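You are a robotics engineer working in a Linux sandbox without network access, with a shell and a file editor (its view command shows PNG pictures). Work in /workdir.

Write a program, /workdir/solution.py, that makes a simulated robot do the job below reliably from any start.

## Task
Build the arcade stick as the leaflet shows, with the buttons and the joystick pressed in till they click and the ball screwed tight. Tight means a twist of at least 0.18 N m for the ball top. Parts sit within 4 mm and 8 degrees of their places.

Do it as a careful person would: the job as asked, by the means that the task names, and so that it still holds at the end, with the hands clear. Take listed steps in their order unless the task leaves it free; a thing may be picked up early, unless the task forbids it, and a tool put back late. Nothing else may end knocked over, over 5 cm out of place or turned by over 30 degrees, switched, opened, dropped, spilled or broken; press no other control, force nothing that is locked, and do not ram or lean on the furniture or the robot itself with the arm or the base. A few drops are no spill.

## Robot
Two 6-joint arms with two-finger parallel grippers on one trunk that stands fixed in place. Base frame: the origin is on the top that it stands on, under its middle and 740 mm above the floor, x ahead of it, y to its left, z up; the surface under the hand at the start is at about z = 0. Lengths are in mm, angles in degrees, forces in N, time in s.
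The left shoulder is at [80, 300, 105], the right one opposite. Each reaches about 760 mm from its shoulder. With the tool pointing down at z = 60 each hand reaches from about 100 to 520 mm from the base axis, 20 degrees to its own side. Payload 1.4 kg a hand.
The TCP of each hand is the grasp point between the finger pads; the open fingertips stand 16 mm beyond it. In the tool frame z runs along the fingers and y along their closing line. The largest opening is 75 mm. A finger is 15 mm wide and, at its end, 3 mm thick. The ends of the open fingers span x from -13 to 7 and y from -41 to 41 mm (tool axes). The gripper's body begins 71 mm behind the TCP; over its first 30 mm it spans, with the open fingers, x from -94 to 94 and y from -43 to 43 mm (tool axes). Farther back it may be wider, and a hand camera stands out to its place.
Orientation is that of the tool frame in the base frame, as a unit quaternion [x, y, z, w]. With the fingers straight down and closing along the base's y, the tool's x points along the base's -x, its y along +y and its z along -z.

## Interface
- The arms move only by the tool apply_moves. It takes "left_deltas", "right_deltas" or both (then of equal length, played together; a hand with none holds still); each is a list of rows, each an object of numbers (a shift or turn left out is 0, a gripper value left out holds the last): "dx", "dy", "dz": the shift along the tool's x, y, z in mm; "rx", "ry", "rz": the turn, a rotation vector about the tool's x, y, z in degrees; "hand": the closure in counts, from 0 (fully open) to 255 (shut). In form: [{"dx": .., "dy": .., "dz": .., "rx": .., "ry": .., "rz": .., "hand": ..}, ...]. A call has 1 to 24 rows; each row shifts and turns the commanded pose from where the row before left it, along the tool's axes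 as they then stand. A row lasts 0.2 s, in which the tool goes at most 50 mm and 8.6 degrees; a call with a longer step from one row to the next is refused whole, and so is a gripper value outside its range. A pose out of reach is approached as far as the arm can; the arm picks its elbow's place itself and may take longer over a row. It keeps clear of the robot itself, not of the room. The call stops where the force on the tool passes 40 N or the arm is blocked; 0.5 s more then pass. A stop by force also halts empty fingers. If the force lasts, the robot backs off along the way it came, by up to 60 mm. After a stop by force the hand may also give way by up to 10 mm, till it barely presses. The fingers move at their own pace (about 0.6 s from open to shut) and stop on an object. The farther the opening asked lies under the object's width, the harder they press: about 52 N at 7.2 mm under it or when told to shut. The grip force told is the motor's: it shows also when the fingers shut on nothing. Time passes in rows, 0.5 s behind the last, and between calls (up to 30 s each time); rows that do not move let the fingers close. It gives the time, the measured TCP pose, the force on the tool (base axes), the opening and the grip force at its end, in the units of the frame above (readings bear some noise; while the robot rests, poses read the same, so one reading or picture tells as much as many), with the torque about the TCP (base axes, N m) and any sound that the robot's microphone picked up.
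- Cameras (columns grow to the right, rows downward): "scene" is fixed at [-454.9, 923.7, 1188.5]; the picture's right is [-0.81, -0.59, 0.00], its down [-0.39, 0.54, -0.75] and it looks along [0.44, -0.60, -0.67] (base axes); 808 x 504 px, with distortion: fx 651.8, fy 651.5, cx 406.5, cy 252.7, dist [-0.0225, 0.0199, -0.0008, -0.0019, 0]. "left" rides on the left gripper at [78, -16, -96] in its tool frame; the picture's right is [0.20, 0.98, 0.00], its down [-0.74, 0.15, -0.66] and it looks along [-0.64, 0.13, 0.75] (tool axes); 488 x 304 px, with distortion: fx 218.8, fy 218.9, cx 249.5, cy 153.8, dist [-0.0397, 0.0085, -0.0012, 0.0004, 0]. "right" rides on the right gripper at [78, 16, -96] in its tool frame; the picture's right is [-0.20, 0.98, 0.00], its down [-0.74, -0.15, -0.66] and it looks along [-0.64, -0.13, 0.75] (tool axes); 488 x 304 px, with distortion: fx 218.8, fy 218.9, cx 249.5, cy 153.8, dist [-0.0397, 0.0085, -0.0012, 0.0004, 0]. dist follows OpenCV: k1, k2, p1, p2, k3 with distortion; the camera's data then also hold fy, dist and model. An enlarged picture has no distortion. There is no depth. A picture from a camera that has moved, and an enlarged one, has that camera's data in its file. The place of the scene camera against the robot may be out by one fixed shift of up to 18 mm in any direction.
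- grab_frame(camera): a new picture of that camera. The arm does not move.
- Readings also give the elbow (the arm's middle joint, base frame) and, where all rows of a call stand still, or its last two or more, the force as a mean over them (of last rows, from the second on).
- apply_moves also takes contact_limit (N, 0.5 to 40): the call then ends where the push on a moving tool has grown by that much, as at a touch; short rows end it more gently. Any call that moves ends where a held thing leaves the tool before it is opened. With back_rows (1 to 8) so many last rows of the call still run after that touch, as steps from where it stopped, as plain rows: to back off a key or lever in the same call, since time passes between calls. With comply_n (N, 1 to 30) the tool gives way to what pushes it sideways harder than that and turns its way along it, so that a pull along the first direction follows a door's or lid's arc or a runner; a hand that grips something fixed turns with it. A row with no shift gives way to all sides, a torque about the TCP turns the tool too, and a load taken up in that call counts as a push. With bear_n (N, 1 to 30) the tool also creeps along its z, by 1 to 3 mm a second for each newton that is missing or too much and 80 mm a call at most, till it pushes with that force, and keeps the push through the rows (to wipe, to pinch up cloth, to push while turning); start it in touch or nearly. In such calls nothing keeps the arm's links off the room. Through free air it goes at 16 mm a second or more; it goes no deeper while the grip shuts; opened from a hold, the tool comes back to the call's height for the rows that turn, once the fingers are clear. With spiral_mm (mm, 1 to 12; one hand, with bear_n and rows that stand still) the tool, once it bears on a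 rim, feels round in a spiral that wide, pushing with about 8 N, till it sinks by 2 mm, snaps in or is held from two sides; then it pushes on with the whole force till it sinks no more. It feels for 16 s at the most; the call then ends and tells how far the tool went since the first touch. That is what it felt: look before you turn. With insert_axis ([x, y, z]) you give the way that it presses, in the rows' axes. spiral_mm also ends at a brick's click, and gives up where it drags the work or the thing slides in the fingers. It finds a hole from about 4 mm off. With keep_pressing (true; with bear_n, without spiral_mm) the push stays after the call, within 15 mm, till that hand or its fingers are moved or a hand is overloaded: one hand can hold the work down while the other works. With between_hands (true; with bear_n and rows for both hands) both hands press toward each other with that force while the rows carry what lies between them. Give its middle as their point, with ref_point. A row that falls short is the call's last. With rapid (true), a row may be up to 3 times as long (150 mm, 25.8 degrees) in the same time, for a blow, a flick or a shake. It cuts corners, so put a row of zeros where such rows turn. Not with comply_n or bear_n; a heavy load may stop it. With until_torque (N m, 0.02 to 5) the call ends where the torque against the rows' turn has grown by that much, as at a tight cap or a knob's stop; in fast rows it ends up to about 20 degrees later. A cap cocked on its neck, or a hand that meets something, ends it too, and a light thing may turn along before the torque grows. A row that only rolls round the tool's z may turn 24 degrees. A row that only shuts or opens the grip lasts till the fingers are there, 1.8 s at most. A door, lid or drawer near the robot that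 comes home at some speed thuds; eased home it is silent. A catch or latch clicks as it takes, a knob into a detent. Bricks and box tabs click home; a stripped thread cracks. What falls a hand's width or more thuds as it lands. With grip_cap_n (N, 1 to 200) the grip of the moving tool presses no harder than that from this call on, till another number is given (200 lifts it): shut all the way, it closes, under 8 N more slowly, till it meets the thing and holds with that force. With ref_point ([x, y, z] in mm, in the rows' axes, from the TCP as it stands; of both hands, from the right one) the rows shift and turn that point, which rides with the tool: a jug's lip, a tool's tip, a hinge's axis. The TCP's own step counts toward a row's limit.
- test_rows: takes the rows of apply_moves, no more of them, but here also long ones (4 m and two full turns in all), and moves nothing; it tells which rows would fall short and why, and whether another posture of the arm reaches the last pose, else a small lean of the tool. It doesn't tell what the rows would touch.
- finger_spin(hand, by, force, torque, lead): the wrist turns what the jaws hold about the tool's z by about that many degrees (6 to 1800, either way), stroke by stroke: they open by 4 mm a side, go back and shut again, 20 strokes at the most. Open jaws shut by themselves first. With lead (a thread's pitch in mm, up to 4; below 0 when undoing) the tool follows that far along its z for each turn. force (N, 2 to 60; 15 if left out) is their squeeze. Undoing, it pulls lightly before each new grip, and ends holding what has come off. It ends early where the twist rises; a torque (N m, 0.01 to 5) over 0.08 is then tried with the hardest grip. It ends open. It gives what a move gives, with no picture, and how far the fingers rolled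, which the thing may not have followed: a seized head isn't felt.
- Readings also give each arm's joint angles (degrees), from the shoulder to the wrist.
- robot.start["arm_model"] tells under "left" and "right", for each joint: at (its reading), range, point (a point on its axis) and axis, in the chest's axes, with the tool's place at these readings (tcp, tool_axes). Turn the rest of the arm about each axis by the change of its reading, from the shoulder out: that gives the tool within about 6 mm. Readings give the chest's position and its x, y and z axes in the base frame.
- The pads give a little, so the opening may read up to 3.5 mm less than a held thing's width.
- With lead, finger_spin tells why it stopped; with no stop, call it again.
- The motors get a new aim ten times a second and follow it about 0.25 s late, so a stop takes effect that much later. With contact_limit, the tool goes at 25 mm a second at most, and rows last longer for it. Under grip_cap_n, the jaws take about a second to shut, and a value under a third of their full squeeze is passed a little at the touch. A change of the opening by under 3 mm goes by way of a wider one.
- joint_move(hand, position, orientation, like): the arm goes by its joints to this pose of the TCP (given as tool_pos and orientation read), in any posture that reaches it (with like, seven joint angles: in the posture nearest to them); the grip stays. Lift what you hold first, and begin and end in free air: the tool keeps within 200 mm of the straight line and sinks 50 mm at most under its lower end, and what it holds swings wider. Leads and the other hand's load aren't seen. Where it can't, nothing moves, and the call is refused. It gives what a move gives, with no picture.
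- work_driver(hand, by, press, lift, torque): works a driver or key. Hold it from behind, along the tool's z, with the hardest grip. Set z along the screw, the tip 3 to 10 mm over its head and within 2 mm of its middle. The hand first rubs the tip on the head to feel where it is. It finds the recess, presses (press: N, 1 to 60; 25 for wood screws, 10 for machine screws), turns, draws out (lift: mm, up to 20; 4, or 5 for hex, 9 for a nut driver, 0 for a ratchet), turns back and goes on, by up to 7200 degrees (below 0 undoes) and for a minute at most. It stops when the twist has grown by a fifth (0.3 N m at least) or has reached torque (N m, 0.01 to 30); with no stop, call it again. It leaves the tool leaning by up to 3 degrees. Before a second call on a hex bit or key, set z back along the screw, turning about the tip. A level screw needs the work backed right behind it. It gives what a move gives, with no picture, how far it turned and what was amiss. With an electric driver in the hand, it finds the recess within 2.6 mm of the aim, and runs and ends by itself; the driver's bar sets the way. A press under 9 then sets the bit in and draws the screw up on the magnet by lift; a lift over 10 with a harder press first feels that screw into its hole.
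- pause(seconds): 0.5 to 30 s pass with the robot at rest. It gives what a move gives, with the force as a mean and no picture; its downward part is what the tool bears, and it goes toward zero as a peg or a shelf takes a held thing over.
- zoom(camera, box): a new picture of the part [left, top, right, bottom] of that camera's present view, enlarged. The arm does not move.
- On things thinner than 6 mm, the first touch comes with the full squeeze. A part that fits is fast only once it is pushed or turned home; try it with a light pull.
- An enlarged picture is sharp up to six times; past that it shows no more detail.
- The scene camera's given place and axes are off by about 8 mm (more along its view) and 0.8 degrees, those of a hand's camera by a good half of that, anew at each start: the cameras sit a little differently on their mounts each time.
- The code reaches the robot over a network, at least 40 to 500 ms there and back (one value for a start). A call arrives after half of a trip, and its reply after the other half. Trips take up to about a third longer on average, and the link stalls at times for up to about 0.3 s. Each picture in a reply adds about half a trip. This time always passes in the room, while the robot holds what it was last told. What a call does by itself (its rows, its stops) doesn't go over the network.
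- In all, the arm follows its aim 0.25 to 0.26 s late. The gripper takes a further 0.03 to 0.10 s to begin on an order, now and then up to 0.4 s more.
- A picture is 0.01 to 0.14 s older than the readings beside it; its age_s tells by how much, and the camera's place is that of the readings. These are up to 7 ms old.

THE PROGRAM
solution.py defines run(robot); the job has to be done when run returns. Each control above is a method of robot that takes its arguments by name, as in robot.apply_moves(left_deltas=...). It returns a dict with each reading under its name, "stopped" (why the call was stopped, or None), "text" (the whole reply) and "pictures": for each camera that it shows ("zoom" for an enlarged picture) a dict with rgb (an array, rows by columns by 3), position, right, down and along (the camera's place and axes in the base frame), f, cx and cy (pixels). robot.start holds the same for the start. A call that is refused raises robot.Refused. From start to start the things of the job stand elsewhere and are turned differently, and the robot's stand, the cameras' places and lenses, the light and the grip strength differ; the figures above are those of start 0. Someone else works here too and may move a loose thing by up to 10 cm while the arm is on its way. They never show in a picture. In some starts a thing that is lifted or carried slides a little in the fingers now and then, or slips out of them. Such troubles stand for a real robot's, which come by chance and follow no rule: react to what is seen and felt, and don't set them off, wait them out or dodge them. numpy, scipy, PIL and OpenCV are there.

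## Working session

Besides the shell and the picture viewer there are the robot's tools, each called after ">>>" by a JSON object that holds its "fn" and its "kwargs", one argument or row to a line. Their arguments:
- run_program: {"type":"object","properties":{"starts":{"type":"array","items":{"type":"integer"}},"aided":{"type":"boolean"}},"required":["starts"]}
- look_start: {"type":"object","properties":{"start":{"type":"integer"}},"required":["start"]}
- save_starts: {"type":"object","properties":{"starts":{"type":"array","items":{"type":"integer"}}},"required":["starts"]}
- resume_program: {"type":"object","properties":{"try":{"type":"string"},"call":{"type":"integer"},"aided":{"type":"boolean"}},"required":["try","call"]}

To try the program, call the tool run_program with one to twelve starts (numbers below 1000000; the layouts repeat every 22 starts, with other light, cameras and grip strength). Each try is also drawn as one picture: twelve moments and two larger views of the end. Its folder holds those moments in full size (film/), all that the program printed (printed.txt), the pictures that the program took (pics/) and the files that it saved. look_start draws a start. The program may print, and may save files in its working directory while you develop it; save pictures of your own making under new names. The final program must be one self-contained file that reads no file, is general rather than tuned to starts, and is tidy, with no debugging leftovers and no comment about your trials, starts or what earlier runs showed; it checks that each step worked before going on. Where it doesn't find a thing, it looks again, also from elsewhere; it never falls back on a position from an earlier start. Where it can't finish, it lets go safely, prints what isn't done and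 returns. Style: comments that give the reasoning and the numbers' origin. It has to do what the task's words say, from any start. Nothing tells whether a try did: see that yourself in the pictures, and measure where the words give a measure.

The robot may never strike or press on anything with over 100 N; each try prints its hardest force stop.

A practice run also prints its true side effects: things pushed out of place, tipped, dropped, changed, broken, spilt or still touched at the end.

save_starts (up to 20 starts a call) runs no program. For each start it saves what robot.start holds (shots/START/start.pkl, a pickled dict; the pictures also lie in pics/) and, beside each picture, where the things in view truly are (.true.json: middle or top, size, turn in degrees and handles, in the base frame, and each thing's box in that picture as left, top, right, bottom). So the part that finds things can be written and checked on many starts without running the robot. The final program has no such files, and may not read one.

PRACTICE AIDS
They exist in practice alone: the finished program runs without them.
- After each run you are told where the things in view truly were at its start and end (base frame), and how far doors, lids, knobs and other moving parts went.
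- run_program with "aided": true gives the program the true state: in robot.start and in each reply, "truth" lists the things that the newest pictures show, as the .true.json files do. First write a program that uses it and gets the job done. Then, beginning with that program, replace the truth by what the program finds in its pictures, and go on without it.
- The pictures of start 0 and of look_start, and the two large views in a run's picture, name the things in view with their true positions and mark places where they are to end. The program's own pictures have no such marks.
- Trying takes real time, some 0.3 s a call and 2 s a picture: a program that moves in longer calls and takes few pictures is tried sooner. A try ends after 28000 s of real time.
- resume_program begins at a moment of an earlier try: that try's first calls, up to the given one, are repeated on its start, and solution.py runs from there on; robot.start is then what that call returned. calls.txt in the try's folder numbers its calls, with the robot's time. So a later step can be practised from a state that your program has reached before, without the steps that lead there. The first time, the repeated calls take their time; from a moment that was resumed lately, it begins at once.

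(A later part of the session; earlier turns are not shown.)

```bash
cd /workdir && ls -la . src dev tmp | head -100 && wc -l src/*.py && cat src/a_base.py
```

```text
.:
total 44
drwxr-xr-x  9 agent agent 4096 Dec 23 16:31 .
drwxr-xr-x 22 root  root  4096 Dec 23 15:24 ..
drwxr-xr-x  2 agent agent 4096 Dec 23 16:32 dev
drwxr-xr-x  2 agent agent 4096 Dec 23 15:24 pics
drwxr-xr-x 16 agent agent 4096 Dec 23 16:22 runs
drwxr-xr-x 24 agent agent 4096 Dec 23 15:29 shots
-rw-r--r--  1 agent agent 5323 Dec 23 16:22 solution.py
drwxr-xr-x  2 agent agent 4096 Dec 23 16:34 src
drwxr-xr-x  3 agent agent 4096 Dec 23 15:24 start0
drwxr-xr-x  2 agent agent 4096 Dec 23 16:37 tmp

dev:
total 40
drwxr-xr-x 2 agent agent 4096 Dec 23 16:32 .
drwxr-xr-x 9 agent agent 4096 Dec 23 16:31 ..
-rw-r--r-- 1 agent agent 1564 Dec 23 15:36 e1.py
-rw-r--r-- 1 agent agent  994 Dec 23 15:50 e2.py
-rw-r--r-- 1 agent agent 2345 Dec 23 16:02 e3.py
-rw-r--r-- 1 agent agent 1814 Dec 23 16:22 e4.py
-rw-r--r-- 1 agent agent 3509 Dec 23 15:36 kin0.py
-rw-r--r-- 1 agent agent 1205 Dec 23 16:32 lib.py
-rw-r--r-- 1 agent agent 5758 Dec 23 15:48 vis0.py

src:
total 60
drwxr-xr-x 2 agent agent  4096 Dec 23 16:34 .
drwxr-xr-x 9 agent agent  4096 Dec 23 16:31 ..
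-rw-r--r-- 1 agent agent  2849 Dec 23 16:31 a_base.py
-rw-r--r-- 1 agent agent 13880 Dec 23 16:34 b_arm.py
-rw-r--r-- 1 agent agent 10020 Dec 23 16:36 c_vision.py
-rw-r--r-- 1 agent agent  5192 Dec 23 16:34 d_models.py
-rw-r--r-- 1 agent agent  9631 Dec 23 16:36 e_find.py

tmp:
total 1221024
drwxr-xr-x 2 agent agent      4096 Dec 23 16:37 .
drwxr-xr-x 9 agent agent      4096 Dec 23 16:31 ..
-rw-r--r-- 1 agent agent   2394407 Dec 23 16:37 a.png
-rw-r--r-- 1 agent agent       846 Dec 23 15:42 a1.py
-rw-r--r-- 1 agent agent      1115 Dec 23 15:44 a2.py
-rw-r--r-- 1 agent agent      2312 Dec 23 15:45 a3.py
-rw-r--r-- 1 agent agent      2236 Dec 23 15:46 a4.py
-rw-r--r-- 1 agent agent       568 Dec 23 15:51 a5.py
-rw-r--r-- 1 agent agent      1081 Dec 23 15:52 a6.py
-rw-r--r-- 1 agent agent      2465 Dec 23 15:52 a7.py
-rw-r--r-- 1 agent agent      1933 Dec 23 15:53 a8.py
-rw-r--r-- 1 agent agent      2233 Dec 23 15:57 a9.py
-rw-r--r-- 1 agent agent     41572 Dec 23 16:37 all.py
-rw-r--r-- 1 agent agent   1533831 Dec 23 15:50 b.png
-rw-r--r-- 1 agent agent     38279 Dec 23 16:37 cal1.pkl
-rw-r--r-- 1 agent agent     38279 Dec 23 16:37 cal10.pkl
-rw-r--r-- 1 agent agent     38279 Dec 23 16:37 cal15.pkl
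-rw-r--r-- 1 agent agent       905 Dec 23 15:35 casem.py
-rw-r--r-- 1 agent agent      1034 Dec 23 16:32 d1.py
-rw-r--r-- 1 agent agent  20746617 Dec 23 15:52 f.pkl
-rw-r--r-- 1 agent agent       982 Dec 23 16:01 k1.py
-rw-r--r-- 1 agent agent    100598 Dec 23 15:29 lay.png
-rw-r--r-- 1 agent agent      1651 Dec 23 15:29 lay.py
-rw-r--r-- 1 agent agent       543 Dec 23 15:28 m.py
-rw-r--r-- 1 agent agent       384 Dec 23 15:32 mont.py
-rw-r--r-- 1 agent agent 606950097 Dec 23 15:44 pnp.pkl
-rw-r--r-- 1 agent agent 606794561 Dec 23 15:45 pnp2.pkl
-rw-r--r-- 1 agent agent    708204 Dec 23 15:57 ref.png
-rw-r--r-- 1 agent agent   2274328 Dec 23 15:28 scenes0.png
-rw-r--r-- 1 agent agent   2114269 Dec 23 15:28 scenes1.png
-rw-r--r-- 1 agent agent   2057042 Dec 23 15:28 scenes2.png
-rw-r--r-- 1 agent agent   2084562 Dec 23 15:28 scenes3.png
-rw-r--r-- 1 agent agent   2221815 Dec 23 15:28 scenes4.png
-rw-r--r-- 1 agent agent       724 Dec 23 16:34 t1.py
-rw-r--r-- 1 agent agent      2324 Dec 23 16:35 t2.py
-rw-r--r-- 1 agent agent      1885 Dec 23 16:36 t3.py
-rw-r--r-- 1 agent agent      2434 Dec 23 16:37 t4.py
-rw-r--r-- 1 agent agent     53464 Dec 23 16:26 truth.pkl
  108 src/a_base.py
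  268 src/b_arm.py
  189 src/c_vision.py
  106 src/d_models.py
  184 src/e_find.py
  855 total
"""Builds the arcade stick that the leaflet shows.

Lengths are in mm, forces in N and angles in radians unless a comment says otherwise.
A pose is a 4 x 4 matrix.  A part's frame has its origin in the middle of its foot; the
case's frame has it in the middle of the top plate, x along the long side.
"""
import itertools
from collections import namedtuple

import cv2
import numpy as np
from scipy.optimize import least_squares
from scipy.spatial.transform import Rotation

DEGREE = np.pi / 180
UP = np.array([0.0, 0.0, 1.0])


class Setback(Exception):
    """A step did not work out; the job can go on after a new look."""


# ---------------------------------------------------------------- geometry

def turn(vector):
    return Rotation.from_rotvec(vector).as_matrix()


def turn_vector(matrix):
    return Rotation.from_matrix(matrix).as_rotvec()


def pose(rotation, position):
    rotation, position = np.asarray(rotation, float), np.asarray(position, float)
    result = np.zeros(np.broadcast_shapes(rotation.shape[:-2], position.shape[:-1]) + (4, 4))
    result[..., :3, :3], result[..., :3, 3], result[..., 3, 3] = rotation, position, 1
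    return result


def inverse(frame):
    return np.linalg.inv(frame)


def shift(x=0.0, y=0.0, z=0.0):
    return pose(np.eye(3), (x, y, z))


def upright(x, y, z=0.0, yaw=0.0):
    return pose(turn(yaw * UP), (x, y, z))


def twist(step):
    """The pose for a shift and a rotation vector."""
    return pose(turn(step[..., 3:6]), step[..., :3])


def untwist(frame):
    return np.concatenate([frame[..., :3, 3], turn_vector(frame[..., :3, :3])], -1)


def carry(frame, points):
    return np.asarray(points, float) @ np.swapaxes(frame[..., :3, :3], -1, -2) + frame[..., None, :3, 3]


def place_of(frame):
    return frame[..., :3, 3]


def yaw_of(frame):
    return np.arctan2(frame[..., 1, 0], frame[..., 0, 0])


def tilt_of(frame):
    return np.arccos(np.clip(frame[..., 2, 2], -1, 1))


def length(vector):
    return np.linalg.norm(vector, axis=-1)


def unit(vector):
    return vector / np.maximum(length(vector), 1e-9)[..., None]


def wrap(angle, period=2 * np.pi):
    return (angle + period / 2) % period - period / 2


def hand_turn(yaw, pitch):
    """Fingers down, the camera looking along `yaw`, the tips swung that way by `pitch`."""
    yaw, pitch = np.broadcast_arrays(yaw, pitch)
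    angles = np.stack([yaw, -pitch], -1)
    return Rotation.from_euler("ZY", angles).as_matrix() @ np.diag([-1.0, 1.0, -1.0])


def ring(radius, z=0.0, count=48):
    angle = np.arange(count) * 2 * np.pi / count
    return np.column_stack([radius * np.cos(angle), radius * np.sin(angle), np.full(count, z)])


def drum(radius, low, high):
    return np.vstack([ring(radius, low), ring(radius, high)])


def block(xs, ys, zs):
    return np.array(list(itertools.product(xs, ys, zs)), float)
```

```bash
cd /workdir && cat src/b_arm.py
```

```text
# ---------------------------------------------------------------- the arm

# Measured on this kind of arm: the motors' stiffness (N m/rad) and how far the aim
# has to lead a joint before its friction lets go.
STIFFNESS = np.array([80.0, 80.0, 80.0, 10.0, 10.0, 10.0])
FRICTION = np.array([0.35, 1.0, 0.8, 0.55, 0.55, 0.55]) * DEGREE
# The joints' true angles differ from their readings by an offset, a sag under the
# arm's weight (per N m) and play in the gears.  These are the usual values and their
# spread; the calibration finds the present ones.
USUAL_ERRORS = np.array([[0, 0, 0, 0, 0, 0],
                         [0, 0.15, 0.15, 0.7, 0.7, 0],
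                         [0.1, 0.05, 0.05, 0.08, 0.08, 0.15]]) * DEGREE
ERROR_SPREAD = np.array([[2.5, 2.5, 2.5, 2.5, 2.5, 2.5],
                         [0.001, 0.08, 0.08, 0.3, 0.3, 0.001],
                         [0.06, 0.04, 0.04, 0.06, 0.06, 0.15]]) * DEGREE
# Rough masses (kg) of the links behind joints 2 to 6, only for the shape of the sag.
LINK_MASSES = np.array([1.3, 1.0, 0.45, 0.4, 0.7])
# An aim beyond a joint's range is clipped and so lost track of; friction lead and
# the controller's scatter need this much room.
LIMIT_ROOM = 2.5 * DEGREE
FULL_OPENING = 75.0


class Arm:
    """One arm, steered joint by joint.

    The robot only takes steps of a commanded pose and never tells that pose, so it is
    set once by joint_move and from then on kept here as the joint angles `aim`.
    """

    def __init__(self, robot, side):
        self.robot, self.side = robot, side
        model = robot.start["arm_model"][side]
        chest = np.array(robot.start["chest position"], float)
        self.used = [i for i, (low, high) in enumerate(model["range"]) if low < high]
        self.at = np.radians(model["at"])[self.used]
        self.limits = np.radians(model["range"])[self.used].T
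        self.points = np.array(model["point"])[self.used] + chest
        self.axes = unit(np.array(model["axis"])[self.used])
        rotation = Rotation.from_matrix(np.transpose(model["tool_axes"])).as_matrix()
        self.tool_at = pose(rotation, model["tcp"] + chest)
        self.screws = np.zeros((6, 4, 4))
        self.screws[:, :3, :3] = np.cross(np.eye(3), self.axes[:, None])
        self.screws[:, :3, 3] = np.cross(self.points, self.axes)
        self.base = self.points[0]
        self.errors = USUAL_ERRORS.copy()
        self.given_mount = inverse(self.tool_at) @ camera_pose(robot.start["pictures"][side])
        self.mount = self.given_mount
        self.aim = None
        self.bias = np.zeros(6)   # the part of aim minus reading that is not friction
        self.way = np.zeros(6)    # -1 to 1: on which side of its play each gear stands
        self.q = self.at
        self.read(robot.start)

    # ---- kinematics; all of it also works on stacks of postures

    def links(self, q):
        """How each link has moved from the model's posture."""
        angle = (q - self.at)[..., None, None]
        steps = np.eye(4) + np.sin(angle) * self.screws + (1 - np.cos(angle)) * (self.screws @ self.screws)
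        for i in range(1, 6):
            steps[..., i, :, :] = steps[..., i - 1, :, :] @ steps[..., i, :, :]
        return steps

    def nominal(self, q):
        return self.links(q)[..., 5, :, :] @ self.tool_at

    def chain(self, q):
        """The tool's pose and each joint's axis and point."""
        links = self.links(q)
        axes = np.einsum("...ij,...j->...i", links[..., :3, :3], self.axes)
        points = np.einsum("...ij,...j->...i", links[..., :3, :3], self.points) + place_of(links)
        return links[..., 5, :, :] @ self.tool_at, axes, points

    def jacobian(self, q):
        tool, axes, points = self.chain(q)
        columns = np.concatenate([np.cross(axes, place_of(tool)[..., None, :] - points), axes], -1)
        return tool, np.swapaxes(columns, -1, -2)

    def moments(self, q):
        """The weight's moment about each joint, in N m."""
        tool, axes, points = self.chain(q)
        hand = carry(tool, [[-38, 0, -110]])
        centres = np.concatenate([(points[..., 1:3, :] + points[..., 2:4, :]) / 2, points[..., 4:, :], hand], -2)
        levers = centres[..., None, :, :] - points[..., :, None, :]
        borne = np.triu(np.ones((6, 5)), -1) * LINK_MASSES * 9.81e-3
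        return (np.cross(np.einsum("...jmk,jm->...jk", levers, borne), -UP) * axes).sum(-1)

    def bend(self, q, way=0.0, errors=None):
        """True minus read joint angles."""
        offset, sag, play = self.errors if errors is None else errors
        return offset + sag * self.moments(q) - play * way

    def tool_for(self, q, way=0.0):
        return self.nominal(q + self.bend(q, way))

    @property
    def tool(self):
        return self.tool_for(self.q, self.way)

    def solve(self, targets):
        """Joint readings that truly put the tool at these poses, and whether they exist."""
        wrist = carry(targets, [[-44, 0, -166]])[..., 0, :] - self.base
        heading = np.arctan2(wrist[..., 1], wrist[..., 0])
        q = np.zeros(heading.shape + (6,)) + np.array([0, 15, 90, 60, 90, 0]) * DEGREE
        q[..., 0] = heading
        q[..., 5] = wrap(heading - np.arctan2(-targets[..., 0, 1], targets[..., 1, 1]))
        weight = np.array([1, 1, 1, 200, 200, 200])   # a radian counts as the hand's length
        for _ in range(16):
            tool, jacobian = self.jacobian(q)
            miss = weight * self.difference(tool, targets)
            jacobian = jacobian * weight[:, None]
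            across = np.swapaxes(jacobian, -1, -2)
            step = np.linalg.solve(across @ jacobian + 9 * np.eye(6), across @ miss[..., None])[..., 0]
            q = q + step / np.maximum(1, np.abs(step).max(-1, keepdims=True) / 0.4)
        q = q - self.bend(q - self.errors[0])
        return q, (length(miss) < 0.1) & (self.range_left(q) > 0)

    @staticmethod
    def difference(start, end):
        rotation = end[..., :3, :3] @ np.swapaxes(start[..., :3, :3], -1, -2)
        return np.concatenate([place_of(end) - place_of(start), turn_vector(rotation)], -1)

    def range_left(self, q):
        room = np.minimum(q - self.limits[0], self.limits[1] - q).min(-1) - LIMIT_ROOM
        return np.minimum(room, q[..., 2] - 15 * DEGREE)   # a straight elbow cannot be steered

    # ---- readings

    def read(self, reply):
        def value(name):
            return np.array(reply[self.side + "_" + name], float)

        # The angles are told to 0.1 degree (0.7 mm at the tool), the tool's place to
        # 0.1 mm: weigh each by its rounding.
        q = np.radians(value("joint angles")[self.used])
        told = pose(Rotation.from_quat(value("orientation")).as_matrix(), value("tool_pos"))
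        tool, jacobian = self.jacobian(q)
        weight = np.array([1, 1, 1, 80, 80, 80]) / 0.05
        system = np.vstack([jacobian * weight[:, None], np.eye(6) / (0.03 * DEGREE)])
        q = q + np.linalg.lstsq(system, np.r_[weight * self.difference(tool, told), np.zeros(6)], rcond=None)[0]
        self.way = np.clip(self.way + (q - self.q) / (0.2 * DEGREE), -1, 1)
        self.q = q
        self.opening = float(value("opening"))
        self.force = value("mean force" if self.side + "_mean force" in reply else "force")
        self.reply = reply
        return reply

    # ---- motion

    def anchor(self, rise=0.0):
        """Sets the commanded pose to where the tool stands, so that it is known again."""
        jacobian = self.jacobian(self.q)[1]
        aim = self.q + np.linalg.lstsq(jacobian, np.r_[rise * UP, 0, 0, 0], rcond=None)[0]
        aim = np.clip(aim, self.limits[0] + DEGREE, self.limits[1] - DEGREE)
        target = self.nominal(aim)
        self.read(self.robot.joint_move(
            hand=self.side, position=place_of(target).tolist(),
            orientation=Rotation.from_matrix(target[:3, :3]).as_quat().tolist()))
        self.aim = aim

    def send(self, aims, opening=None, **options):
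        """Plays these aims, a row each (more where a step is too long for one)."""
        path = [self.aim]
        for aim in np.clip(aims, self.limits[0] + DEGREE / 2, self.limits[1] - DEGREE / 2):
            for count in itertools.count(1):
                part = np.linspace(path[-1], aim, count + 1)
                steps = self.steps(part)
                if length(steps[:, :3]).max() < 49 and length(steps[:, 3:]).max() < 8.5 * DEGREE:
                    break
            path += list(part[1:])
        rows = [dict(zip(("dx", "dy", "dz", "rx", "ry", "rz"), np.r_[step[:3], np.degrees(step[3:])].tolist()))
                for step in self.steps(np.array(path)).round(9)]
        if opening is not None:
            rows[0]["hand"] = int(round(255 * (1 - np.clip(opening / FULL_OPENING, 0, 1))))
        self.sounds = ""
        for first in range(0, len(rows), 24):
            reply = self.read(self.robot.apply_moves(**{self.side + "_deltas": rows[first:first + 24]}, **options))
            self.sounds += reply["text"].lower()
            if reply["stopped"]:
                self.aim = None
                raise Setback(f"the {self.side} arm was stopped: {reply['stopped']}")
        self.aim = path[-1]

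    def steps(self, path):
        tools = self.nominal(path)
        return untwist(inverse(tools[:-1]) @ tools[1:])

    def follow(self, postures, pace=30.0, opening=None, rest=1):
        """Goes through these postures at `pace` mm a row, leading each joint by its friction."""
        if self.aim is None:
            self.anchor(2.0)
        path = np.vstack([self.q, postures])
        steps = self.steps(path)
        # 4.5 mm count as a degree, so that turns of the hand take their time too.
        spans = np.maximum.reduce([length(steps[:, :3]), length(steps[:, 3:]) * 260,
                                   np.abs(np.diff(path, axis=0)).max(1) * 200])
        along = np.r_[0, np.cumsum(spans + 1e-6)]
        count = int(np.ceil(along[-1] / pace)) + (2 if along[-1] > 8 else 0)
        speed = np.minimum(np.minimum(np.arange(count) + 1.0, count - np.arange(count) - 0.5), 2.0)
        marks = np.r_[0, np.cumsum(speed)] / speed.sum() * along[-1]
        path = np.column_stack([np.interp(marks, along, joint) for joint in path.T])
        lead, aims = self.aim - self.q - self.bias, []
        for before, after in zip(path, path[1:]):
            lead = np.where(np.abs(after - before) > 0.03 * DEGREE, np.sign(after - before) * FRICTION, lead)
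            aims.append(after + self.bias + lead)
        self.send(aims + aims[-1:] * rest, opening)
        # The aim scatters by about 1 mm from call to call, so the bias is learnt slowly.
        moved = np.abs(path[-1] - path[max(0, count - 2)]) > 0.4 * DEGREE
        self.bias += np.where(moved, 0.3 * np.clip(path[-1] - self.q, -DEGREE, DEGREE), 0)
        self.bias = np.clip(self.bias, -1.2 * DEGREE, 1.2 * DEGREE)

    def line(self, target, start=None):
        """Postures along the straight way to a pose of the tool, or None."""
        start = self.tool if start is None else start
        step = self.difference(start, target)
        share = np.linspace(0, 1, int(max(length(step[:3]), 200 * length(step[3:])) / 12) + 2)[1:, None]
        q, found = self.solve(pose(turn(share * step[3:]) @ start[:3, :3], place_of(start) + share * step[:3]))
        return q if found[-1] and found.mean() > 0.6 else None

    def go(self, target, pace=14.0, opening=None):
        postures = self.line(target)
        if postures is None:
            raise Setback(f"the {self.side} arm cannot reach {place_of(target).round()}")
        self.follow(postures, pace, opening)

    def fingers(self, opening, rows=3, **options):
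        if self.aim is None:
            self.anchor()
        self.send([self.aim] * rows, opening, **options)

    def trim(self, point, goal, across=0.4, high=1.0, yaw=None, tries=7):
        """Brings a point that rides with the tool to `goal`; tells how far it is off, sideways.

        Only three joints move: the shoulder for height and the two wrist joints for
        the rest, which tilts the hand by a quarter degree a mm.  The others stay put in
        the middle of their friction, where the aim's scatter doesn't shake them loose.
        """
        push = np.full(6, 0.75)
        for attempt in range(tries + 1):
            tool, axes, points = self.chain(self.q + self.bend(self.q, self.way))
            here = carry(tool, [point])[0]
            miss = goal - here
            spin = 0.0 if yaw is None else wrap(yaw - np.arctan2(-tool[0, 1], tool[1, 1]))
            if attempt == tries or (length(miss[:2]) < across and abs(miss[2]) < high and abs(spin) < 0.5 * DEGREE):
                return length(miss[:2])
            if length(miss[:2]) > 4:
                self.go(shift(*miss) @ tool)
                continue
            columns = np.cross(axes, here - points).T
            step = np.zeros(6)
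            step[5] = -spin if abs(spin) > 0.4 * DEGREE else 0
            step[[1, 3, 4]] = np.linalg.solve(columns[:, [1, 3, 4]], miss - columns[:, 5] * step[5])
            effect = length(columns.T * step[:, None])
            active = effect > 0.6 * np.array([1, high, 1, across, across, 0])
            lead = np.where(active, np.sign(step) * FRICTION * push + step, 0)
            before = self.q
            self.send([self.q + self.bias + lead])
            # A joint that stuck gets a longer lead, one that overshot a shorter one.
            done = (self.q - before) / np.where(active, step, 1)
            push += np.where(active, 0.15 * (done < 0.4) - 0.1 * (done > 1.5), 0)

    def lead_for(self, force, point=(0, 0, 0)):
        """How far the aim has to lead the joints to push with this force at a point of the tool."""
        tool, axes, points = self.chain(self.q)
        return np.cross(axes, carry(tool, [point])[0] - points) @ force / 1000 / STIFFNESS
```

```bash
cd /workdir && cat src/c_vision.py
```

```text
# ---------------------------------------------------------------- pictures and edge fitting

def camera_pose(picture):
    axes = np.column_stack([picture["right"], picture["down"], picture["along"]])
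    return pose(Rotation.from_matrix(axes).as_matrix(), picture["position"])


def sample(image, pixels):
    pixels = np.asarray(pixels, np.float32)
    grid = pixels.reshape(len(pixels), -1, 2)
    values = cv2.remap(image, grid[..., 0], grid[..., 1], cv2.INTER_LINEAR, borderMode=cv2.BORDER_REPLICATE)
    return values.reshape(pixels.shape[:-1] + image.shape[2:])


class View:
    """A picture of a hand's camera, with the posture that it was taken in."""

    def __init__(self, picture, arm):
        self.arm, self.q, self.way, self.opening = arm, arm.q, arm.way, arm.opening
        image = cv2.GaussianBlur(np.asarray(picture["rgb"], np.float32), (0, 0), 0.7)
        # The brightest greys (table, paper or case) give the white point and the level.
        least = image[::3, ::3].reshape(-1, 3)
        order = np.argsort(least.min(1))
        white = least[order[int(0.75 * len(order)):int(0.95 * len(order))]].mean(0)
        self.image = image / np.maximum(white, 1)
        self.size = np.array(image.shape[1::-1])
        self.focal = np.array([picture["f"], picture.get("fy", picture["f"])])
        self.centre = np.array([picture["cx"], picture["cy"]])
        self.distortion = np.array(picture.get("dist", np.zeros(5)), float)
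        self.locate()

    def locate(self):
        self.tool = self.arm.tool_for(self.q, self.way)
        self.camera = self.tool @ self.arm.mount
        self.eye = place_of(self.camera)

    def depth(self, points):
        return (points - self.eye) @ self.camera[:3, 2]

    def pixels(self, points):
        local = (np.asarray(points, float) - self.eye) @ self.camera[:3, :3]
        x, y = np.moveaxis(local[..., :2] / np.maximum(local[..., 2:], 1), -1, 0)
        k1, k2, p1, p2 = self.distortion[:4]
        r2 = np.minimum(x * x + y * y, 3)   # the lens model holds only within the picture
        gain = 1 + k1 * r2 + k2 * r2 * r2
        cross = 2 * np.clip(x * y, -2, 2)
        bent = [x * gain + p1 * cross + p2 * (r2 + 2 * np.minimum(x * x, 3)),
                y * gain + p2 * cross + p1 * (r2 + 2 * np.minimum(y * y, 3))]
        return np.stack(bent, -1) * self.focal + self.centre

    def on_plane(self, pixels, z):
        flat = (np.reshape(pixels, (-1, 1, 2)) - self.centre) / self.focal
        flat = cv2.undistortPoints(flat, np.eye(3), self.distortion).reshape(-1, 2)
        rays = np.column_stack([flat, np.ones(len(flat))]) @ self.camera[:3, :3].T
        return self.eye + rays * ((z - self.eye[2]) / np.minimum(rays[:, 2:], -1e-3))

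    def within(self, pixels, border=3):
        return ((pixels > border) & (pixels < self.size - 1 - border)).all(-1)

    def hull(self, points):
        """The corners of a convex body's outline: their numbers, pixels and the sides' normals."""
        pixels = self.pixels(points)
        numbers = cv2.convexHull(pixels.astype(np.float32), returnPoints=False)[:, 0]
        corners = pixels[numbers]
        sides = np.roll(corners, -1, 0) - corners
        return numbers, corners, unit(sides[:, ::-1] * [1, -1])

    def cover(self, bodies=(), margin=3):
        """A mask of what the hand, and these convex bodies, hide."""
        mask = np.zeros(self.size[::-1], np.uint8)
        for body in [carry(self.tool, piece.points) for piece in hand_pieces(self.opening)] + list(bodies):
            if (self.depth(body) > 5).all():
                cv2.fillConvexPoly(mask, np.clip(self.hull(body)[1], -9999, 9999).round().astype(np.int32), 1)
        return cv2.dilate(mask, np.ones((2 * margin + 1,) * 2, np.uint8))

    def shows(self, points, mask):
        pixels = self.pixels(points)
        return self.within(pixels) & (self.depth(points) > 20) & (sample(mask, pixels) == 0)


# A convex piece of a model.  `tint` is the direction in RGB in which its inside differs
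# from what lies around it: None where it only hides other pieces, EITHER for bare metal
# that may look lighter or darker.  A `solid` piece hides the outlines that run inside
# its own.  `wall` is the depth of a hole's wall.
Piece = namedtuple("Piece", "points tint solid wall", defaults=(True, 0.0))
DARK = -np.ones(3) / 3
EITHER = np.ones(3) / 3
Fit = namedtuple("Fit", "pose information support count")


def hand_pieces(opening):
    """The fingers and the gripper's body in the tool's frame, as measured from the side."""
    pieces = [Piece(block((-94, 7), (-70, 70), (-70, -90)), None)]
    for side in (-1, 1):
        def cut(z, back, thick):
            inner = side * opening / 2
            front = 6.5 if z > 0 else 7.0
            return [(front, inner, z), (front, inner + side * thick, z), (back, inner, z), (back, inner + side, z)]

        tip, bend, waist = cut(16, -6.1, 2.7), cut(-11.8, -27.4, 7.2), cut(-30, -39.9, 14.8)
        root = cut(-52, -80, 25) + cut(-70, -94, 25)
        pieces += [Piece(np.array(tip + bend), DARK), Piece(np.array(bend + waist), DARK),
                   Piece(np.array(waist + root), None)]
    return pieces


def trace(view, frame, pieces, mask):
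    """Points on the visible outlines of a model, with normals, tints and weights."""
    hulls = [view.hull(carry(frame, piece.points)) for piece in pieces]
    found = []
    for piece, (numbers, corners, normals) in zip(pieces, hulls):
        if piece.tint is None or not view.within(corners, -40).any():
            continue
        sides = length(np.roll(corners, -1, 0) - corners)
        along = np.r_[0, np.cumsum(sides)]
        count = int(np.clip(along[-1] / 3, 12, 70))
        marks = (np.arange(count) + 0.5) * along[-1] / count
        side = np.searchsorted(along, marks) - 1
        share = ((marks - along[side]) / sides[side])[:, None]
        points = piece.points[numbers[side]] * (1 - share) + piece.points[np.roll(numbers, -1)[side]] * share
        normals, weights = normals[side], np.ones(count)
        pixels = view.pixels(carry(frame, points))
        if piece.wall:
            # On the far side the wall shows, so the dark begins lower and less sharply.
            far = ((view.pixels(carry(frame, points - piece.wall * UP)) - pixels) * normals).sum(1) < 0
            points[far, 2] -= piece.wall
            weights[far] = 0.25
        keep = view.shows(carry(frame, points), mask)
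        for other, (_, other_corners, other_normals) in zip(pieces, hulls):
            if other.solid and other is not piece:
                keep &= ((pixels @ other_normals.T) - (other_corners * other_normals).sum(1)).max(1) > 0.7
        found.append(np.column_stack([points, normals, np.tile(piece.tint, (count, 1)), weights,
                                      np.full(count, piece.tint is EITHER)])[keep])
    found = np.vstack(found + [np.zeros((0, 10))])
    return found[:, :3], found[:, 3:5], found[:, 5:8], found[:, 8], found[:, 9] > 0


def find_edges(view, pixels, normals, tints, either, reach):
    """How far along each normal the nearest strong edge lies, and how strong it is."""
    offsets = np.arange(-reach - 1, reach + 1.01, 0.5)
    profiles = np.einsum("nkc,nc->nk", sample(view.image, pixels[:, None] + normals[:, None] * offsets[:, None]), tints)
    slopes = profiles[:, :-2] - profiles[:, 2:]
    slopes[either] = np.abs(slopes[either])
    before, middle, after = slopes[:, :-2], slopes[:, 1:-1], slopes[:, 2:]
    scores = middle * (middle >= before) * (middle >= after) * np.exp(-0.5 * (offsets[2:-2] / reach) ** 2)
    best = np.arange(len(pixels)), scores.argmax(1)
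    bow = np.minimum(before[best] - 2 * middle[best] + after[best], -1e-9)
    between = np.clip(0.5 * (before[best] - after[best]) / bow, -0.5, 0.5)
    return offsets[2:-2][best[1]] + 0.5 * between, np.where(scores[best] > 0, middle[best], 0)


def fit(view, frame, pieces, spread, reach, pivot=None, mask=None):
    """Moves a model from `frame` till its outlines lie on the picture's edges.

    `spread` tells how far it may be off (three shifts, three turns, in the axes of the
    pose `pivot`), `reach` how many pixels to search at first.  The result's support is
    the share of the outline that found an edge.
    """
    pivot = frame if pivot is None else pivot
    mask = view.cover() if mask is None else mask
    local = inverse(pivot) @ frame
    # The seventh unknown is how much blur and gamma thicken all shapes, in pixels.
    prior = np.diag(1 / np.r_[spread, 0.15] ** 2)
    state = np.zeros(7)
    while True:
        frame = pivot @ twist(state) @ local
        points, normals, tints, weights, either = trace(view, frame, pieces, mask)
        if len(points) < 8:
            return Fit(frame, prior[:6, :6], 0.0, 0)
        pixels = view.pixels(carry(frame, points))
        offsets, strength = find_edges(view, pixels, normals, tints, either, reach)
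        edges = pixels + normals * offsets[:, None]
        strong = strength > 0.012   # about three times the grain of a picture
        for _ in range(4):
            nudges = np.vstack([np.zeros(6), np.diag([0.05] * 3 + [2e-4] * 3)])
            moved = view.pixels(carry(pivot @ twist(state[:6] + nudges) @ local, points))
            gaps = ((edges - moved) * normals).sum(-1) - state[6]
            slopes = np.column_stack([(gaps[0] - gaps[1:]).T / nudges.sum(0), np.ones(len(points))])
            # Neighbouring points err together, so each counts as good to half a pixel only.
            trust = weights * strong / (0.25 + (gaps[0] * 2.5 / reach) ** 2)
            information = slopes.T @ (slopes * trust[:, None]) + prior
            state = state + np.linalg.solve(information, slopes.T @ (trust * gaps[0]) - prior @ state)
        if reach <= 2:
            good = strong & (np.abs(gaps[0]) < 0.9)
            return Fit(pivot @ twist(state) @ local, inverse(inverse(information)[:6, :6]),
                       weights[good].sum() / weights.sum(), int(good.sum()))
        reach = max(2.0, reach * 0.6)
```

```bash
cd /workdir && cat src/d_models.py src/e_find.py
```

```text
# ---------------------------------------------------------------- the parts and the case

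# The plastics' colours against white (RGB), and their hues in degrees.
COLOURS = {"red": (0.76, 0.22, 0.19), "orange": (0.95, 0.50, 0.17), "yellow": (0.87, 0.71, 0.14),
           "green": (0.22, 0.55, 0.29), "blue": (0.21, 0.39, 0.79), "purple": (0.44, 0.27, 0.67)}
HUES = {"red": 3, "orange": 25, "yellow": 47, "green": 132, "blue": 221, "purple": 265}

# Sizes as measured in enlarged pictures of the parts.
CASE_HEIGHT, CASE_HALF = 52.0, np.array([140.0, 88.0])
FLANGE_AT = 22.0        # a button's flange rests on the plate this far above its foot
PLATE_AT = 27.5         # likewise the joystick's mounting plate
PLATE_TOP, SHOULDER_AT, SHAFT_TOP = 29.0, 62.0, 73.0
STAND_HEIGHT = 14.0     # the washer lies on a stand
SLEEVE_HEIGHT = 31.0
BALL_RADIUS, BALL_MIDDLE = 17.5, 14.5

# `pieces` model the outline; `radius` and `height` bound the part; `rest` is the height
# of its foot where it lies loose.  The fingers close on `width`, at `grip` above the foot,
# and their tips reach `below` lower than that.
Kind = namedtuple("Kind", "name colour pieces radius height rest width grip below")


def chroma(colour):
    """The direction in RGB in which a colour differs from every grey, so shadows don't show."""
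    rgb = np.array(COLOURS[colour])
    return unit(rgb - rgb.mean()) * 0.7


def button(colour, body):
    tint = chroma(colour)
    pieces = [Piece(np.vstack([ring(body - 1.5), drum(body, 1.8, FLANGE_AT)]), tint),
              Piece(np.vstack([drum(body + 1.95, FLANGE_AT, 24.8), ring(body + 1.1, 25.7)]), tint),
              Piece(np.vstack([drum(body - 2.75, 25, 28), ring(body - 3.8, 29.2), ring(5, 29.8)]), tint)]
    return Kind(colour + " button", colour, pieces, body + 2, 30.0, 0.0, 2 * body + 3.9, 23.5, 9.0)


def ball_points():
    heights = BALL_RADIUS * np.sin(np.linspace(-np.arcsin(BALL_MIDDLE / BALL_RADIUS), 1.5, 22))
    return np.vstack([ring(np.sqrt(BALL_RADIUS ** 2 - z * z), BALL_MIDDLE + z) for z in heights])


BUTTONS = {colour: button(colour, 11.8 if colour in ("orange", "purple") else 14.8) for colour in COLOURS}
JOYSTICK = Kind("joystick", None,
                [Piece(block((-27, 27), (-27, 27), (PLATE_AT, PLATE_TOP)), EITHER, False),
                 Piece(drum(4.5, PLATE_TOP, SHOULDER_AT), EITHER),
                 Piece(np.vstack([drum(3, SHOULDER_AT, SHAFT_TOP - 1), ring(2, SHAFT_TOP)]), EITHER)],
                38.0, SHAFT_TOP, 0.0, 9.0, 50.0, 12.0)
WASHER = Kind("dust washer", None, [Piece(drum(20, 0, 2), DARK)], 20.0, 2.0, STAND_HEIGHT, 40.0, 1.0, 4.0)
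SLEEVE = Kind("shaft sleeve", "red", [Piece(drum(8, 0, SLEEVE_HEIGHT), chroma("red"))],
              8.0, SLEEVE_HEIGHT, 0.0, 16.0, 23.0, 9.0)
BALL = Kind("ball top", "red", [Piece(ball_points(), chroma("red"))],
            BALL_RADIUS, 32.0, 0.0, 2 * BALL_RADIUS, BALL_MIDDLE, 8.0)

# The leaflet's steps 2 to 8: which part goes where, with its foot in the case's frame.
Seat = namedtuple("Seat", "kind place")
STICK_X, STICK_Y = -89.0, -10.0
BUTTON_SEATS = [Seat(BUTTONS[colour], (x, y, -FLANGE_AT)) for colour, x, y in (
    ("orange", 26, 60), ("purple", 68, 60),
    ("red", -16, -4), ("yellow", 26, 8), ("green", 68, 8), ("blue", 110, -4),
    ("green", -16, -48), ("blue", 26, -36), ("red", 68, -36), ("yellow", 110, -48))]
STICK_SEAT, WASHER_SEAT, SLEEVE_SEAT, BALL_SEAT = (
    Seat(kind, (STICK_X, STICK_Y, z - PLATE_AT))
    for kind, z in ((JOYSTICK, 0), (WASHER, PLATE_TOP), (SLEEVE, PLATE_TOP + 2), (BALL, SHOULDER_AT)))
SEATS = BUTTON_SEATS + [STICK_SEAT, WASHER_SEAT, SLEEVE_SEAT, BALL_SEAT]


def placed(pieces, frame):
    return [piece._replace(points=carry(frame, piece.points)) for piece in pieces]


def hole_piece(seat):
    if seat is STICK_SEAT:
        outline = block((-22.55, 22.55), (-22.55, 22.55), (0,))
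    else:
        outline = ring(seat.kind.radius - 1.75)
    return Piece(outline + (*seat.place[:2], 0), DARK, False, 3.0)


def label_pieces():
    """The dark strip on the case with its four coloured patches."""
    pieces = [Piece(block((-131, -1), (47, 77.2), (0,)), DARK, False)]
    for x, colour in ((-105.6, "red"), (-78.2, "yellow"), (-50.9, "green"), (-23.6, "blue")):
        corners = block((-9.9, 9.9), (-10.5, 10.5), (0,))
        corners[:, 0] += 0.495 * corners[:, 1]
        pieces.append(Piece(corners + (x, 62.1, 0), unit(np.array(COLOURS[colour])) * 0.6, False))
    return pieces


def case_pieces(filled):
    """What shows on top of the case when the first `filled` seats hold their parts."""
    pieces = label_pieces()
    for number, seat in enumerate(SEATS):
        if number >= filled:
            pieces += [hole_piece(seat)] if number <= len(BUTTON_SEATS) else []
        elif number < len(BUTTON_SEATS):
            pieces += placed(seat.kind.pieces[1:], shift(*seat.place))
        else:
            pieces += [piece._replace(solid=piece.solid and seat is not WASHER_SEAT)
                       for piece in placed(seat.kind.pieces, shift(*seat.place))]
    return pieces


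def case_body(case):
    return carry(case, block((-CASE_HALF[0], CASE_HALF[0]), (-CASE_HALF[1], CASE_HALF[1]), (-CASE_HEIGHT, 0)))


# ---------------------------------------------------------------- finding things in a picture

def grid_around(centre, half, cell):
    steps = np.arange(-half, half + cell / 2, cell)
    return np.stack(np.meshgrid(centre[0] + steps, centre[1] + steps, indexing="ij"), -1)


def from_above(view, grid, z, mask):
    """The picture laid on a level plane, and where it shows that plane."""
    points = np.dstack([grid, np.full(grid.shape[:2], z)])
    return sample(view.image, view.pixels(points)), view.shows(points, mask)


def peaks(scores, count, apart):
    """The places of the highest scores, no two closer than `apart` cells."""
    scores = scores.copy()
    for _ in range(count):
        i, j = np.unravel_index(scores.argmax(), scores.shape)
        yield i, j
        scores[max(0, i - apart):i + apart + 1, max(0, j - apart):j + apart + 1] = -np.inf


def case_pattern(filled, yaw, cell):
    """Where the case's top is dark (channel 0) and coloured (channel 1), seen from above."""
    half = int(170 / cell)
    pattern = np.zeros((2, 2 * half + 1, 2 * half + 1), np.float32)

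    def paint(points, dark, coloured):
        corners = cv2.convexHull(((carry(upright(0, 0, 0, yaw), points)[:, 1::-1] / cell + half) * 16).astype(np.int32))
        for layer, value in zip(pattern, (dark, coloured)):
            cv2.fillConvexPoly(layer, corners, value, shift=4)

    paint(case_body(np.eye(4)) * 0.95, -0.6, -0.6)
    strip, *patches = label_pieces()
    paint(strip.points, 0.3, 0.3)
    for patch in patches:
        paint(patch.points, 0, 1.5)
    for number, seat in enumerate(SEATS[:len(BUTTON_SEATS) + 1]):
        paint(hole_piece(seat).points, float(number >= filled), float(number < filled and seat is not STICK_SEAT))
    return np.dstack(pattern)


def find_case(view, filled, heights=(0.0,), yaws=np.arange(60) * 6 * DEGREE):
    """The case's pose as this picture alone tells it, or None.

    Before the calibration the camera's height is in doubt, so several are tried.
    """
    cell, mask, guesses = 5.0, view.cover(), []
    grid = grid_around(view.eye[:2] + 150 * unit(view.camera[:2, 2]), 330, cell)
    patterns = [case_pattern(filled, yaw, cell) for yaw in yaws]
    for z in CASE_HEIGHT + np.array(heights):
        image, seen = from_above(view, grid, z, mask)
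        value = image.max(2)
        ground = cv2.morphologyEx(value, cv2.MORPH_CLOSE, np.ones((13, 13), np.uint8))
        dark = np.clip((0.65 - value / (ground + 1e-3)) / 0.25, 0, 1)
        coloured = np.clip(((value - image.min(2)) / (value + 0.1) - 0.25) / 0.2, 0, 1)
        marks = np.dstack([dark * (1 - coloured), coloured]) * seen[..., None]
        half = len(patterns[0]) // 2
        marks = np.pad(marks, ((half, half), (half, half), (0, 0)))
        scores = np.array([cv2.matchTemplate(marks, pattern, cv2.TM_CCORR) for pattern in patterns])
        guesses += [(scores[:, i, j].max(), upright(*grid[i, j], z, yaws[scores[:, i, j].argmax()]))
                    for i, j in peaks(scores.max(0), 2, 4)]
    guesses.sort(key=lambda guess: -guess[0])
    # A score of 90 is about three holes, the least that can fix the pose.
    fits = [fit(view, guess, case_pieces(filled), [25] * 3 + [6 * DEGREE] * 3, 8, view.tool, mask)
            for score, guess in guesses[:3] if score > max(90, 0.8 * guesses[0][0])]
    best = max(fits, key=lambda found: found.count * found.support, default=None)
    return best if best and best.support > 0.7 and best.count > 100 else None


def find_fingers(view):
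    """The tool's true pose, by the fingers' outline.  The camera may sit over 10 mm off its place."""
    pieces, mask = hand_pieces(view.opening), np.zeros(view.size[::-1], np.uint8)
    starts = [view.tool @ shift(*step) for step in block(*[(-7, 0, 7)] * 3)]
    reach = view.focal[0] / 25   # 5 mm at the fingertips
    fits = [fit(view, start, pieces, [8] * 3 + [0.5 * DEGREE] * 3, reach, view.tool, mask) for start in starts]
    return max(fits, key=lambda found: found.support)


def calibrate(arms, sightings, fingers):
    """Fits the arms' errors, their cameras' mounts and the case's pose to what was seen.

    `sightings` and `fingers` are pairs of a view and a fit in it, of the case and of the
    fingers.  Returns the case's pose and how badly each sighting agrees (1 is usual).
    """
    def whiten(found, floor):
        return np.linalg.cholesky(inverse(inverse(found.information) + np.diag(np.square(floor)))).T

    groups = []
    for arm in arms:
        mine = [(view, found) for view, found in sightings if view.arm is arm]
        tips = [(view, found) for view, found in fingers if view.arm is arm]
        groups.append(dict(
            arm=arm, q=np.array([view.q for view, _ in mine]), way=np.array([view.way for view, _ in mine]),
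            camera_in_case=np.array([inverse(found.pose) @ view.camera for view, found in mine]),
            # What this model of the arm cannot explain: about 0.6 mm and 0.15 degrees.
            weights=np.array([whiten(found, [0.6] * 3 + [0.15 * DEGREE] * 3) for _, found in mine]),
            tips=[(inverse(view.camera) @ found.pose, whiten(found, [0.1] * 3 + [0.3 * DEGREE] * 3))
                  for view, found in tips]))
    first = sightings[0][1].pose
    mount_spread = np.array([5] * 3 + [0.6 * DEGREE] * 3)

    def unpack(state):
        case = upright(first[0, 3] + state[0], first[1, 3] + state[1], CASE_HEIGHT, yaw_of(first) + state[2] * DEGREE)
        return case, [(USUAL_ERRORS + own[:18].reshape(3, 6) * ERROR_SPREAD, arm.given_mount @ twist(own[18:] * mount_spread))
                      for arm, own in zip(arms, state[3:].reshape(-1, 24))]

    def misses(state):
        case, models = unpack(state)
        of_case, of_fingers = [], []
        for group, (errors, mount) in zip(groups, models):
            of_fingers += [weight @ untwist(mount @ tool) for tool, weight in group["tips"]]
            if len(group["q"]):
                tools = group["arm"].nominal(group["q"] + group["arm"].bend(group["q"], group["way"], errors))
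                miss = untwist(inverse(tools) @ case @ group["camera_in_case"] @ inverse(mount))
                of_case += list(np.einsum("nij,nj->ni", group["weights"], miss))
        return np.array(of_case), np.ravel(of_fingers)

    def residuals(state):
        of_case, of_fingers = misses(state)
        # Damping large misses keeps one false sighting from spoiling the rest.
        of_case = of_case / (1 + (length(of_case)[:, None] / 6) ** 2) ** 0.35
        return np.r_[of_case.ravel(), of_fingers, state[3:]]

    state = least_squares(residuals, np.zeros(3 + 24 * len(arms)), max_nfev=40, ftol=1e-4).x
    case, models = unpack(state)
    for arm, (errors, mount) in zip(arms, models):
        arm.errors, arm.mount = errors, mount
    views = [view for arm in arms for view, _ in sightings if view.arm is arm]
    return case, dict(zip(views, length(misses(state)[0]) / np.sqrt(6)))


def colour_masks(view):
    hsv = cv2.cvtColor(view.image, cv2.COLOR_RGB2HSV)
    vivid = (hsv[..., 1] > 0.4) & (hsv[..., 1] * hsv[..., 2] > 0.09)
    # Red, orange and yellow lie 22 degrees apart; the others have more room.
    return {colour: (vivid & (np.abs(wrap(hsv[..., 0] - hue, 360)) < (10 if hue < 60 else 20))).astype(np.uint8)
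            for colour, hue in HUES.items()}


def silhouette(view, frame, kind):
    mask = np.zeros(view.size[::-1], np.uint8)
    for piece in kind.pieces:
        cv2.fillConvexPoly(mask, (view.hull(carry(frame, piece.points))[1] * 8).round().astype(np.int32), 1, shift=3)
    return mask


def loose_spread(kind, sideways):
    """How far off a part that stands on the table may be; its yaw matters only for the joystick."""
    return [sideways, sideways, 1.5, 0.5 * DEGREE, 0.5 * DEGREE, 6 * DEGREE if kind is JOYSTICK else 1e-4]


def on_table(view, kind, frame):
    """Slides a fitted pose along the line of sight till the part stands on the table."""
    ray = place_of(frame) - view.eye
    spot = view.eye + ray * (kind.rest - view.eye[2]) / ray[2]
    return upright(*spot, yaw_of(frame))


def find_coloured(view, hidden):
    """Upright coloured parts on the table, as (kind, pose); `hidden` masks what is known to be else."""
    found = []
    for colour, mask in colour_masks(view).items():
        count, labels, stats, middles = cv2.connectedComponentsWithStats(mask & (1 - hidden))
        for label in range(1, count):
            spot = view.on_plane(middles[label], 16.0)[0]
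            scale = view.focal[0] / max(view.depth(spot), 1)   # pixels per mm
            if not 0.35 < scale or not 150 < stats[label, cv2.CC_STAT_AREA] / scale ** 2 < 2600:
                continue
            blob = cv2.morphologyEx((labels == label).astype(np.uint8), cv2.MORPH_CLOSE, np.ones((5, 5), np.uint8))
            options = []
            for kind in [BUTTONS[colour]] + ([SLEEVE, BALL] if colour == "red" else []):
                result = fit(view, upright(*spot[:2]), kind.pieces, loose_spread(kind, 10), 7 * scale, mask=hidden)
                shape = silhouette(view, result.pose, kind)
                shown = shape & (1 - hidden)
                overlap = (shown & blob).sum() / max((shown | blob).sum(), 1)
                whole = shown.sum() > 0.7 * shape.sum() and view.within(view.pixels(place_of(result.pose) + 15 * UP), 8 * scale)
                if whole and overlap > 0.7 and result.support > 0.7:
                    options.append((overlap + result.support, kind, on_table(view, kind, result.pose)))
            if options:
                found.append(max(options, key=lambda option: option[0]))
    return found
```

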